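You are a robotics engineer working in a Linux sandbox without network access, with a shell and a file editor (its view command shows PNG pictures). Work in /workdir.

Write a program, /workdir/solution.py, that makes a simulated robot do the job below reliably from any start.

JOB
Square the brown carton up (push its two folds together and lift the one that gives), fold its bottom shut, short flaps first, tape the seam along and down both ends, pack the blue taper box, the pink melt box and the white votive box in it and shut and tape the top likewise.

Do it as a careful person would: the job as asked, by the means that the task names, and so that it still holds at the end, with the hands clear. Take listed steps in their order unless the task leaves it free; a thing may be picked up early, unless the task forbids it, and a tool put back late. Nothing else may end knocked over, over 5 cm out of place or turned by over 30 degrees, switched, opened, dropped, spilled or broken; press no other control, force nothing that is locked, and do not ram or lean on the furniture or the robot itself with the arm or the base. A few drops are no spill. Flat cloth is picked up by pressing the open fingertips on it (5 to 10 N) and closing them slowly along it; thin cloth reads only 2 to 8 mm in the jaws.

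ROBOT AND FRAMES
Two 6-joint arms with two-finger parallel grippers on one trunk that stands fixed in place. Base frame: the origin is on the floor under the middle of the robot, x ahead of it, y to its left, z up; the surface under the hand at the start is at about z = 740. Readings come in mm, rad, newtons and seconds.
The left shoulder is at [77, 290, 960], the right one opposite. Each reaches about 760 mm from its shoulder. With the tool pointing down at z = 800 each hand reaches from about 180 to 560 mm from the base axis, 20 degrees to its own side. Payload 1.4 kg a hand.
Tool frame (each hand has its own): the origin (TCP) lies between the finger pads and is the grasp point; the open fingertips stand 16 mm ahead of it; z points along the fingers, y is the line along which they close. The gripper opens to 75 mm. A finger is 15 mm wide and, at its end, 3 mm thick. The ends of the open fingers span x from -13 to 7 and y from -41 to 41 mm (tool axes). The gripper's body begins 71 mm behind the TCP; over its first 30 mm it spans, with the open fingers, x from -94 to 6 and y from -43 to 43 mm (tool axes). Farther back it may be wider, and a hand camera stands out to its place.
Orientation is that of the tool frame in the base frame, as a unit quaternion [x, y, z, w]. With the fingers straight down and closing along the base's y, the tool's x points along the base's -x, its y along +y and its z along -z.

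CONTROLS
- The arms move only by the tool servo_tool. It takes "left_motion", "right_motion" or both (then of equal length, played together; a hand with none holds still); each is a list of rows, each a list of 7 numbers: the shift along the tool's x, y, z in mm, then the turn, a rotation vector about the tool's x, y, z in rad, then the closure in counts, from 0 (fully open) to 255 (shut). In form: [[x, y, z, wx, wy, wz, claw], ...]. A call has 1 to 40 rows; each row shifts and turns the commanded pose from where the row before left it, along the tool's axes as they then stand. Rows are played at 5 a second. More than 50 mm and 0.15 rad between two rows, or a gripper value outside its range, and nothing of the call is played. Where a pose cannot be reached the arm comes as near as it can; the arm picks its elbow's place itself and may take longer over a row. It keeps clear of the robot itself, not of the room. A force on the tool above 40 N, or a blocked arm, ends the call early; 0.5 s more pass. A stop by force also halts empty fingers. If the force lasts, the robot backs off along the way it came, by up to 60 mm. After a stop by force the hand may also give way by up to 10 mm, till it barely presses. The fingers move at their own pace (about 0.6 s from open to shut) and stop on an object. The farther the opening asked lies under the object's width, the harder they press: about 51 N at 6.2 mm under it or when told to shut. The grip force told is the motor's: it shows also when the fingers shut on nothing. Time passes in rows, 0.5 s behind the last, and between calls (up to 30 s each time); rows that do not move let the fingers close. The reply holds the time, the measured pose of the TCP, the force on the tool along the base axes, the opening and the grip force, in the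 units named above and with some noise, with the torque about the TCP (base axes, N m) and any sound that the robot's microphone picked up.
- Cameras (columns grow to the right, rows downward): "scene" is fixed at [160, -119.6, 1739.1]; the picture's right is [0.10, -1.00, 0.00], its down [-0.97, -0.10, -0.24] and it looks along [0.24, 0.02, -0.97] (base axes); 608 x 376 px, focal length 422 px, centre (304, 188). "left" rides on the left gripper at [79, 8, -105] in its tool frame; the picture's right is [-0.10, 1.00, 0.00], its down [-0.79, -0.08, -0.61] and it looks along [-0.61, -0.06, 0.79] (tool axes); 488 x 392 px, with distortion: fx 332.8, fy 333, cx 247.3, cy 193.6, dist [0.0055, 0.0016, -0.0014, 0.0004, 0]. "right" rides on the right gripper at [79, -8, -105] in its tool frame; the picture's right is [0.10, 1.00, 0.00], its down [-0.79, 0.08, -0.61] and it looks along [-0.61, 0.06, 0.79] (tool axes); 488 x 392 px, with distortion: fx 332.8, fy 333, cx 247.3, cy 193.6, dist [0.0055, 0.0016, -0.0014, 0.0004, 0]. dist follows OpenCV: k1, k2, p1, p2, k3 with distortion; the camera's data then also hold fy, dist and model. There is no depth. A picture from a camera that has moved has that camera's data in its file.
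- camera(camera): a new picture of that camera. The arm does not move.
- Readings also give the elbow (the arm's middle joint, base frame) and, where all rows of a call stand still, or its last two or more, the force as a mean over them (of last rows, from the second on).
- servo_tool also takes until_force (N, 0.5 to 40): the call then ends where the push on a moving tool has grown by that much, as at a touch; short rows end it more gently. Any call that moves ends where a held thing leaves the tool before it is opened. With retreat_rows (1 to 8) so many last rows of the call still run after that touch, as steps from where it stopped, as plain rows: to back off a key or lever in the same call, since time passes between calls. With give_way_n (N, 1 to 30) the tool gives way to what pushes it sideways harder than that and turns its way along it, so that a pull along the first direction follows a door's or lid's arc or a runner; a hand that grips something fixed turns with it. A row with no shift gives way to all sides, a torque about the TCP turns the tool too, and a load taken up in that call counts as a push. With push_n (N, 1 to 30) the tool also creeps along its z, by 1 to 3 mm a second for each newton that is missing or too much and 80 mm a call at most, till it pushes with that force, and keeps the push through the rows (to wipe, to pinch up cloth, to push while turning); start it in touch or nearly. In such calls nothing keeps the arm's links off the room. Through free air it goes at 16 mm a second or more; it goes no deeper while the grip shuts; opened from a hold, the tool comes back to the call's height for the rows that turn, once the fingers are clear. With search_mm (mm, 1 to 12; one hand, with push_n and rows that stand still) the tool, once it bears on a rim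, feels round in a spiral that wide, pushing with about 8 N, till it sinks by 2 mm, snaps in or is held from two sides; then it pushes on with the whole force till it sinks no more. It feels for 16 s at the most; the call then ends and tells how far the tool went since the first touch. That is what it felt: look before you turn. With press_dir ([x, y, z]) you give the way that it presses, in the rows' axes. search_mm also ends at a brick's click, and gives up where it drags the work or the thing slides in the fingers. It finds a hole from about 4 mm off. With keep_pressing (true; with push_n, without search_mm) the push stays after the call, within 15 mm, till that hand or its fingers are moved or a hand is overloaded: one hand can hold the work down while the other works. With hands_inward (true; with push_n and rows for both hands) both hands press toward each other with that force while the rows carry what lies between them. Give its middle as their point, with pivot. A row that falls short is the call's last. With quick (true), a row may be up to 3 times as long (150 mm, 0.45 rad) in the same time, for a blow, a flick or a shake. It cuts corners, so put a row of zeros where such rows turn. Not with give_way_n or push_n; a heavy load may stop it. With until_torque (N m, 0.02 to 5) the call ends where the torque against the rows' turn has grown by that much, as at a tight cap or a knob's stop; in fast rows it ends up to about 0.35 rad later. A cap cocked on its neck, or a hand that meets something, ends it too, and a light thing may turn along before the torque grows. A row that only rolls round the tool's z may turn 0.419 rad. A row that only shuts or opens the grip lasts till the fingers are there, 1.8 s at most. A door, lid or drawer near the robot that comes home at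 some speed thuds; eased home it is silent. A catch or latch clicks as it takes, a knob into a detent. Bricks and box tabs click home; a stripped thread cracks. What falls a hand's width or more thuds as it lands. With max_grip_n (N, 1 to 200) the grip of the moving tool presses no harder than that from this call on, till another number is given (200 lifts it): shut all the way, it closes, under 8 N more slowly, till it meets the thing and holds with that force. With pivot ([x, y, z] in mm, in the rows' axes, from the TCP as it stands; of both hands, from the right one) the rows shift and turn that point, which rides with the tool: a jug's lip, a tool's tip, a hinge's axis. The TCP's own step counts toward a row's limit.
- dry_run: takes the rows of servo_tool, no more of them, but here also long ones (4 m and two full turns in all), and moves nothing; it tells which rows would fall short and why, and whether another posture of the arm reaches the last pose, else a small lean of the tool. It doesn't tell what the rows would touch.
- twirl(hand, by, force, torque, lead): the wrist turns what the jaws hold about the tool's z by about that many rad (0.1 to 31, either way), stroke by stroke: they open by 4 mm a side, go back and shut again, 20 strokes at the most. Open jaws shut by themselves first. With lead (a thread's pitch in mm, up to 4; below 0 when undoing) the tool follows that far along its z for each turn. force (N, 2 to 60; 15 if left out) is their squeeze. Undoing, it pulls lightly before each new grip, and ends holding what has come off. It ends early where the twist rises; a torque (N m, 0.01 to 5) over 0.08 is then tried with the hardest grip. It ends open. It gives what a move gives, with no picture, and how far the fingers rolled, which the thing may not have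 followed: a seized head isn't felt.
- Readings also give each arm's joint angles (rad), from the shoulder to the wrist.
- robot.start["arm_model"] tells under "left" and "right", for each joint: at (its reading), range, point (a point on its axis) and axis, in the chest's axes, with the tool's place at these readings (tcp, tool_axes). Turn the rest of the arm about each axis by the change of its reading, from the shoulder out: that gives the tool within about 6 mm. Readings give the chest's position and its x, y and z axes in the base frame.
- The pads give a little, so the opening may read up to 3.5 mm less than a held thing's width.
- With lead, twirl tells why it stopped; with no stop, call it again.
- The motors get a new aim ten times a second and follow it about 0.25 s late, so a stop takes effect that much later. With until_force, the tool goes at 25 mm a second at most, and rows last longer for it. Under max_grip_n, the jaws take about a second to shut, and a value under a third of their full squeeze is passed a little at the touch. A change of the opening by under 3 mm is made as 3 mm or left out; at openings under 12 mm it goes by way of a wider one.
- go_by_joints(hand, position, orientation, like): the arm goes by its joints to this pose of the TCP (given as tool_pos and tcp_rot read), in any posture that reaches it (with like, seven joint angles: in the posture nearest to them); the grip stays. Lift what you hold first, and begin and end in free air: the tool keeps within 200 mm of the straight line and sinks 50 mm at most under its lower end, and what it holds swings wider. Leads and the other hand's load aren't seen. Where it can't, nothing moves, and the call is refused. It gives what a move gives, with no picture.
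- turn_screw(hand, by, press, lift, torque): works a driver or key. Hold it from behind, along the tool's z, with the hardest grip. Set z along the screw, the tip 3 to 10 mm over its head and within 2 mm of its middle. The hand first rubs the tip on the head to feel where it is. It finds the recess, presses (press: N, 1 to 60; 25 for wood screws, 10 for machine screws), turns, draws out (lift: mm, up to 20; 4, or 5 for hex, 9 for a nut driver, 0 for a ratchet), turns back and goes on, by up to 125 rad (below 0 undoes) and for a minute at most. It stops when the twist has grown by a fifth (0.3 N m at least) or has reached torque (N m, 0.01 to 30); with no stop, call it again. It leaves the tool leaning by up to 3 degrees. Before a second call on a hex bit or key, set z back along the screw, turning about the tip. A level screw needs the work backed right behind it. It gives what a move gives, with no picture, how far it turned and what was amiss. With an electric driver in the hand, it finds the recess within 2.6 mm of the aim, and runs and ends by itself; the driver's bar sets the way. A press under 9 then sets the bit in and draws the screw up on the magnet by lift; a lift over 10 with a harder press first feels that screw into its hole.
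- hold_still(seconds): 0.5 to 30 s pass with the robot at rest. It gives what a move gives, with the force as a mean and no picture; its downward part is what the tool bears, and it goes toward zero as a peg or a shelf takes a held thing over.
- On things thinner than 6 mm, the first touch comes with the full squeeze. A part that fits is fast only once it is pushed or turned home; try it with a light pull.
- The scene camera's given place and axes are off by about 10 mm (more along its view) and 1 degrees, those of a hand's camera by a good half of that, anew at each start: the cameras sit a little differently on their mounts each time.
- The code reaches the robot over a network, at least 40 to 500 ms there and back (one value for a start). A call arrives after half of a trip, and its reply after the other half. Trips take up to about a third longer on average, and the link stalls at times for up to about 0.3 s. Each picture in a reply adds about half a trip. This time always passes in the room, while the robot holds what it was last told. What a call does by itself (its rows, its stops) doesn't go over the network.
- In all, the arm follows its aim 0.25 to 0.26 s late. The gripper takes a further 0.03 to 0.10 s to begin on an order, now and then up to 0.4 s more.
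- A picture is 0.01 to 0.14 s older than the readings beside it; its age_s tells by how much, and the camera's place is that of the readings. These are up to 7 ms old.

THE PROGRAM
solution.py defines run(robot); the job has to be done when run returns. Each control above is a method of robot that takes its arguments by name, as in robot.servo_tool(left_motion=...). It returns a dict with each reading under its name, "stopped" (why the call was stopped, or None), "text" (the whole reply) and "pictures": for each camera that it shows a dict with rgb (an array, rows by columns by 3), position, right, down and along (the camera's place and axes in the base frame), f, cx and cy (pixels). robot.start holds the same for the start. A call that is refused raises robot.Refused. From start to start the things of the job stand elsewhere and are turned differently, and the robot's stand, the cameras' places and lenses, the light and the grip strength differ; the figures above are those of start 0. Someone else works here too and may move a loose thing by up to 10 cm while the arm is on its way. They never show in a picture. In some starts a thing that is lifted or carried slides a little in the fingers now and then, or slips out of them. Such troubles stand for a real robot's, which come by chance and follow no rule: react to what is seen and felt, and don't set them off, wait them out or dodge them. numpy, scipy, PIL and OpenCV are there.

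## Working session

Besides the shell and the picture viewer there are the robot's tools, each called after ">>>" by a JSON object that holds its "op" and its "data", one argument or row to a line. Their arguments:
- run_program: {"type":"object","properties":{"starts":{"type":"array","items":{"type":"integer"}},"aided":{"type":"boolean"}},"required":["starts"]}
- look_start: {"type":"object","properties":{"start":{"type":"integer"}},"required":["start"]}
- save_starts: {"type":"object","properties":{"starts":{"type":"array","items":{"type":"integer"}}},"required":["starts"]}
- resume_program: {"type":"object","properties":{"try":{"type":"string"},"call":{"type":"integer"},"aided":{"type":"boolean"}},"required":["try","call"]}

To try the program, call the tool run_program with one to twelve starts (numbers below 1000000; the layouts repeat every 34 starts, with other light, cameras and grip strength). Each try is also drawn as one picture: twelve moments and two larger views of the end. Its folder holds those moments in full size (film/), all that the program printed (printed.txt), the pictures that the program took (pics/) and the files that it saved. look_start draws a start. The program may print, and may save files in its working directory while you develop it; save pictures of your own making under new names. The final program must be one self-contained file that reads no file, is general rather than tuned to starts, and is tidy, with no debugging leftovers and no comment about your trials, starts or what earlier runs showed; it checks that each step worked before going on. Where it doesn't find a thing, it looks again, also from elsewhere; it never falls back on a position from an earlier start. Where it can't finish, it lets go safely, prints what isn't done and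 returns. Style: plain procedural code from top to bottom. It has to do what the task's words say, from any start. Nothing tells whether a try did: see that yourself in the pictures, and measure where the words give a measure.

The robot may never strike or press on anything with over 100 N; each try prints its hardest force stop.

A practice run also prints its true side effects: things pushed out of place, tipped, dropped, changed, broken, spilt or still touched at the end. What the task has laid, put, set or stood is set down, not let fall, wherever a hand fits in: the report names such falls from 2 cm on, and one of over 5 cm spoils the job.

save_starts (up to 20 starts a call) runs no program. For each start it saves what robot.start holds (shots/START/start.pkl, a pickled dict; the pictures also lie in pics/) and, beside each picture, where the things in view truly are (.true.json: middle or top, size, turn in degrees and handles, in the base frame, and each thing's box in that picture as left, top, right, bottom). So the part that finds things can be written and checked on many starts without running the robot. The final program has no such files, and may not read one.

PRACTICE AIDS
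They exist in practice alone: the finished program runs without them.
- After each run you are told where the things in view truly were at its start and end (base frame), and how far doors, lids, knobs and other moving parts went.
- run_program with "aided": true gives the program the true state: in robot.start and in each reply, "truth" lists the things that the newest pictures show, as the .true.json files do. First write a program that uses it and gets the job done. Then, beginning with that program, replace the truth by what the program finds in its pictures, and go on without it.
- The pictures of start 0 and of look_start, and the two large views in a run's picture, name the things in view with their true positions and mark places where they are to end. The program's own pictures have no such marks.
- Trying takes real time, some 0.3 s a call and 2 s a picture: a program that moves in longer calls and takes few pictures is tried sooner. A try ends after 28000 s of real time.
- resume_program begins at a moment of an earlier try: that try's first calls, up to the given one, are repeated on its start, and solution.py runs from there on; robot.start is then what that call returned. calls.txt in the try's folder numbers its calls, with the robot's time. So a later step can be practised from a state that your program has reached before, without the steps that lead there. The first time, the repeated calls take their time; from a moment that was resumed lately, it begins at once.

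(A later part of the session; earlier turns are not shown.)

```bash
cd /workdir; cmp solution.py final_B.py && echo same; cat ends.py | head -40; python ends.py 105; ls runs | grep ^105
```

```text
same
import sys,glob,os
exec(open('off2.py').read())
ims=[]
for r in sorted(glob.glob('runs/%s_*'%sys.argv[1])):
    if 'packed and taped' not in open(r+'/printed.txt').read(): continue
    n=sorted(glob.glob(r+'/pics/*_scene.png'))[-1]; c=pic(os.path.basename(r),os.path.basename(n)[:-4])
    im=crop(c,vec(455,-100,830),half=150,size=320); cv2.putText(im,r[-3:],(4,20),0,0.7,(255,0,0),2); ims.append(im)
ims+=[ims[0]*0]*(-len(ims)%6)
Image.fromarray(np.vstack([np.hstack(ims[i:i+6]) for i in range(0,len(ims),6)]).clip(0,255).astype(np.uint8)).save('/tmp/v.png')
105_start212
105_start213
105_start214
105_start215
105_start216
105_start217
105_start218
105_start219
105_start220
105_start221
105_start222
105_start223
```

View /tmp/v.png

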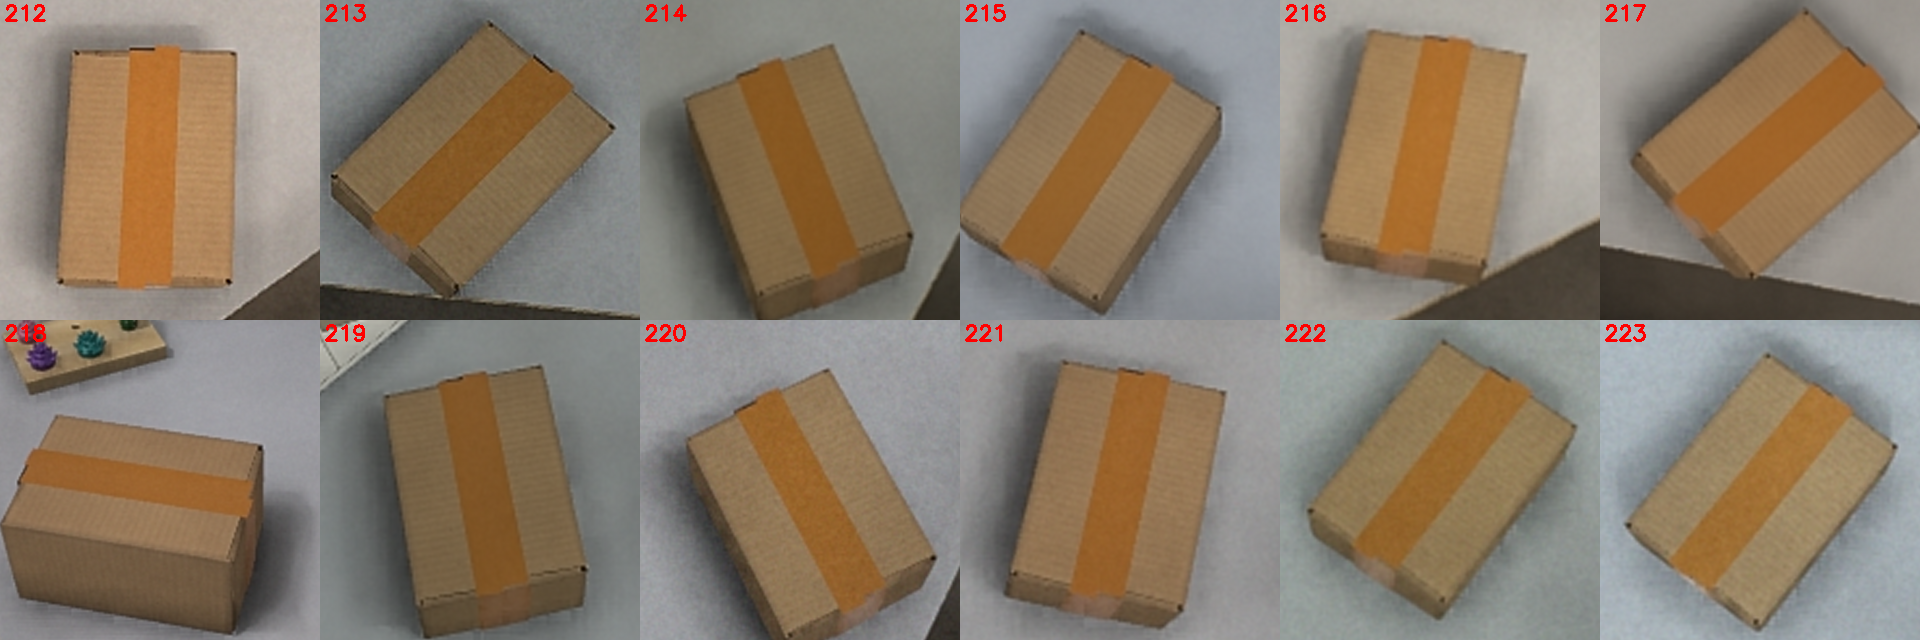

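View /workdir/runs/105_start220/film.png

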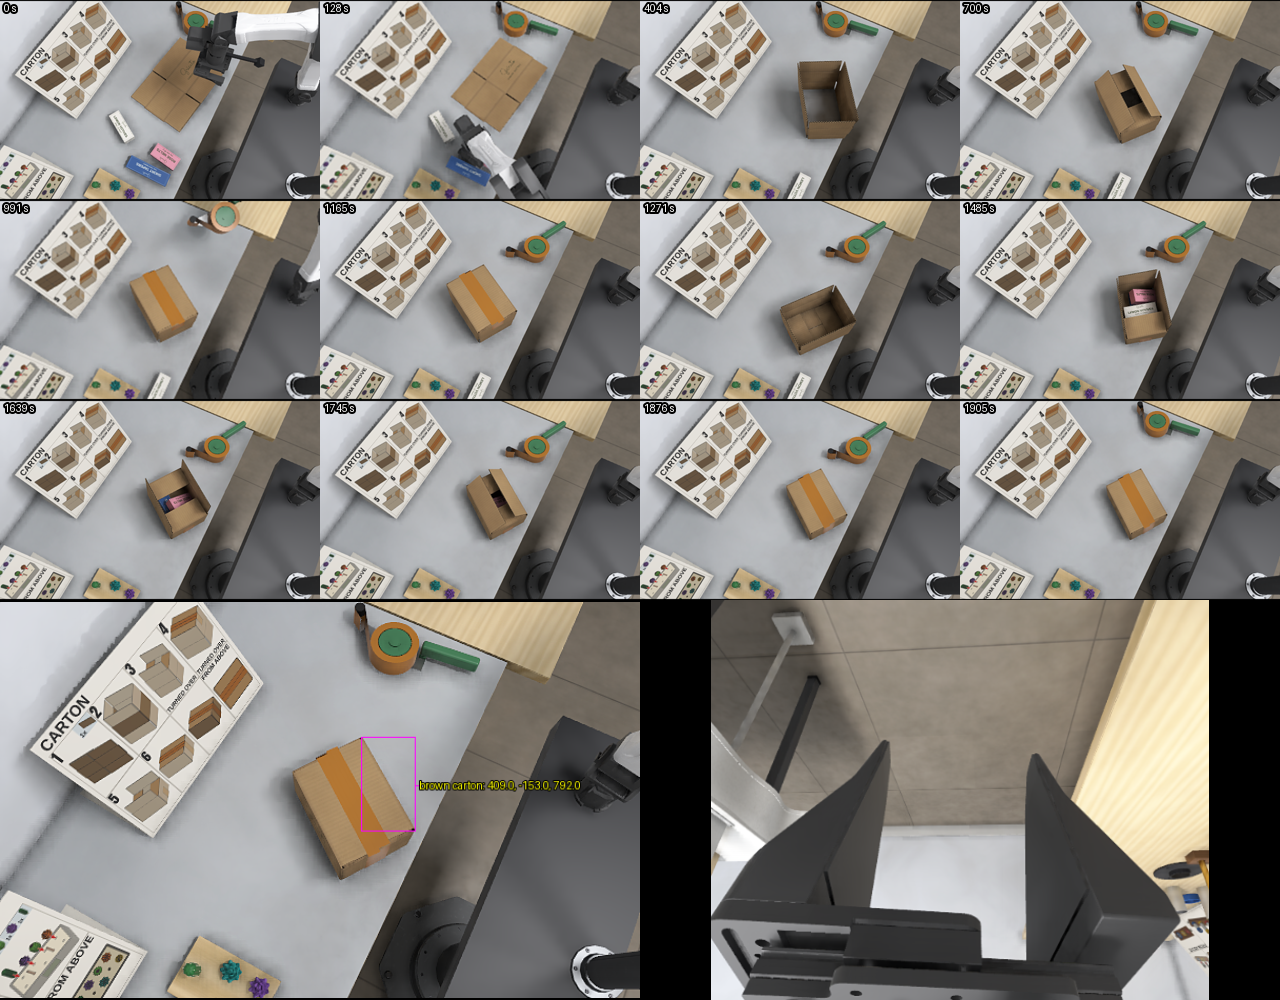

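```bash
cd /workdir; wc -l solution.py; grep -nE "open\(|pickle|truth|\.save\(|imwrite|np\.load|TODO|debug|start [0-9]|trial|earlier" solution.py; grep -nE "^import|^from" solution.py; for r in runs/105_*; do echo "== $r"; cat $r/printed.txt | head -30; done
```

```text
1870 solution.py
692:                    for trial in (at + change, at - change):
693:                        if (value := fitness(trial)) > score:
694:                            at, score = trial, value
5:import math
6:from contextlib import suppress
7:from functools import partial
8:from itertools import product
10:import cv2
11:import numpy as np
12:from scipy.optimize import least_squares
13:from scipy.spatial.transform import Rotation
== runs/105_start212
The carton is packed and taped shut.
== runs/105_start213
At 1112 s, could not pack the white box: stopped in row 6 (left hand): the held thing left the tool; the commanded pose is now the measured one.
The carton is packed and taped shut.
== runs/105_start214
The carton is packed and taped shut.
== runs/105_start215
The carton is packed and taped shut.
== runs/105_start216
The carton is packed and taped shut.
== runs/105_start217
The carton is packed and taped shut.
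== runs/105_start218
At 120 s, could not put a box aside: stopped in row 7 (left hand): the force on the tool passed its limit at 40 N (the readings are from after the stop); the commanded pose is now the measured one.
The carton is packed and taped shut.
== runs/105_start219
At 309 s, could not square the carton up: the carton did not stay open.
The carton is packed and taped shut.
== runs/105_start220
At 835 s, could not tape the bottom: a move fell short.
At 971 s, could not tape the bottom: a move fell short.
The carton is packed and taped shut.
== runs/105_start221
The carton is packed and taped shut.
== runs/105_start222
The carton is packed and taped shut.
== runs/105_start223
At 313 s, could not square the carton up: the carton did not stay open.
The carton is packed and taped shut.
```

View /workdir/runs/105_start213/film.png

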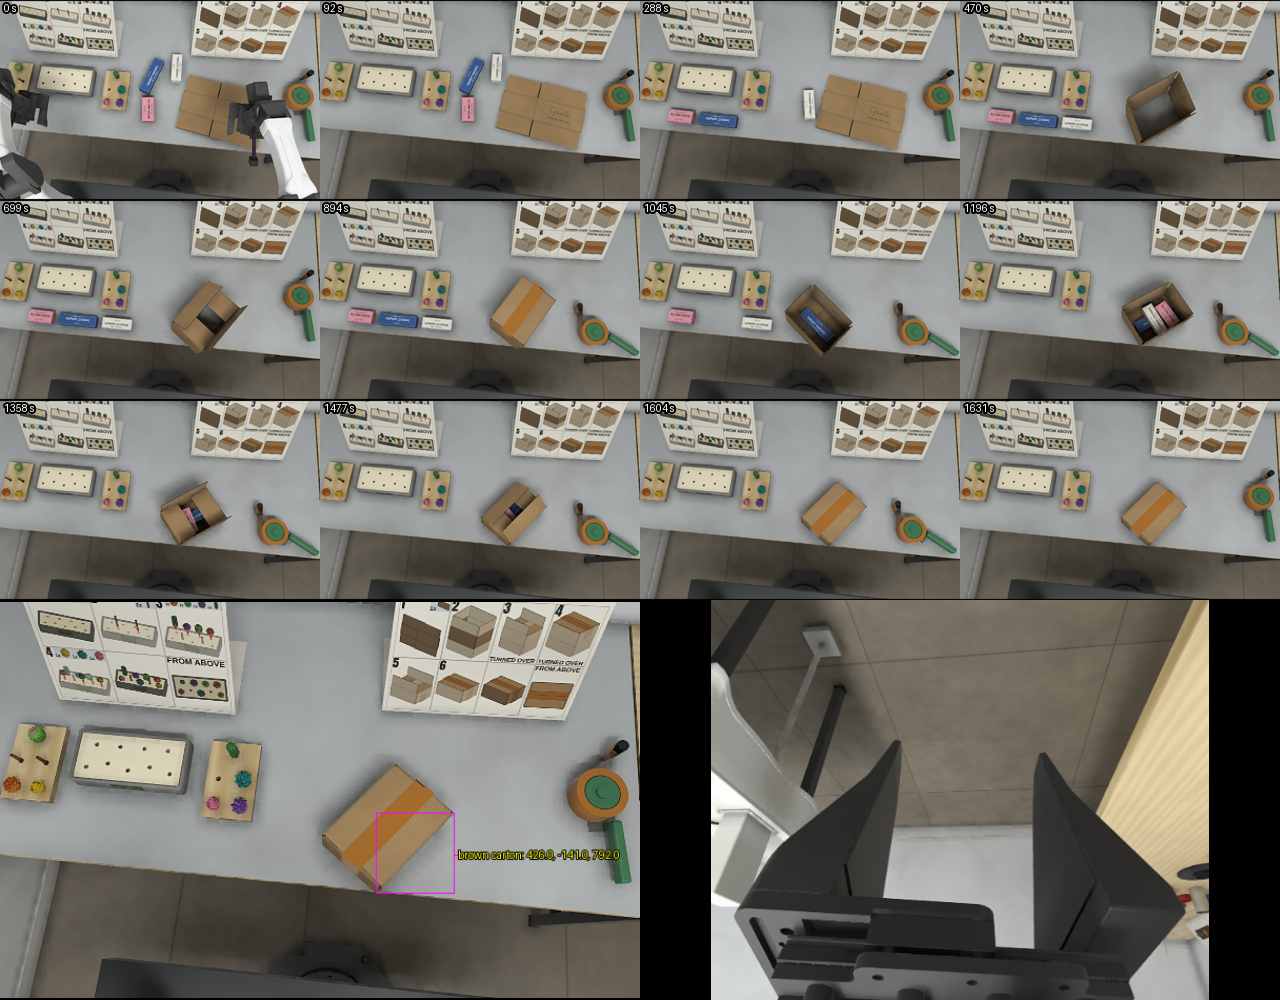

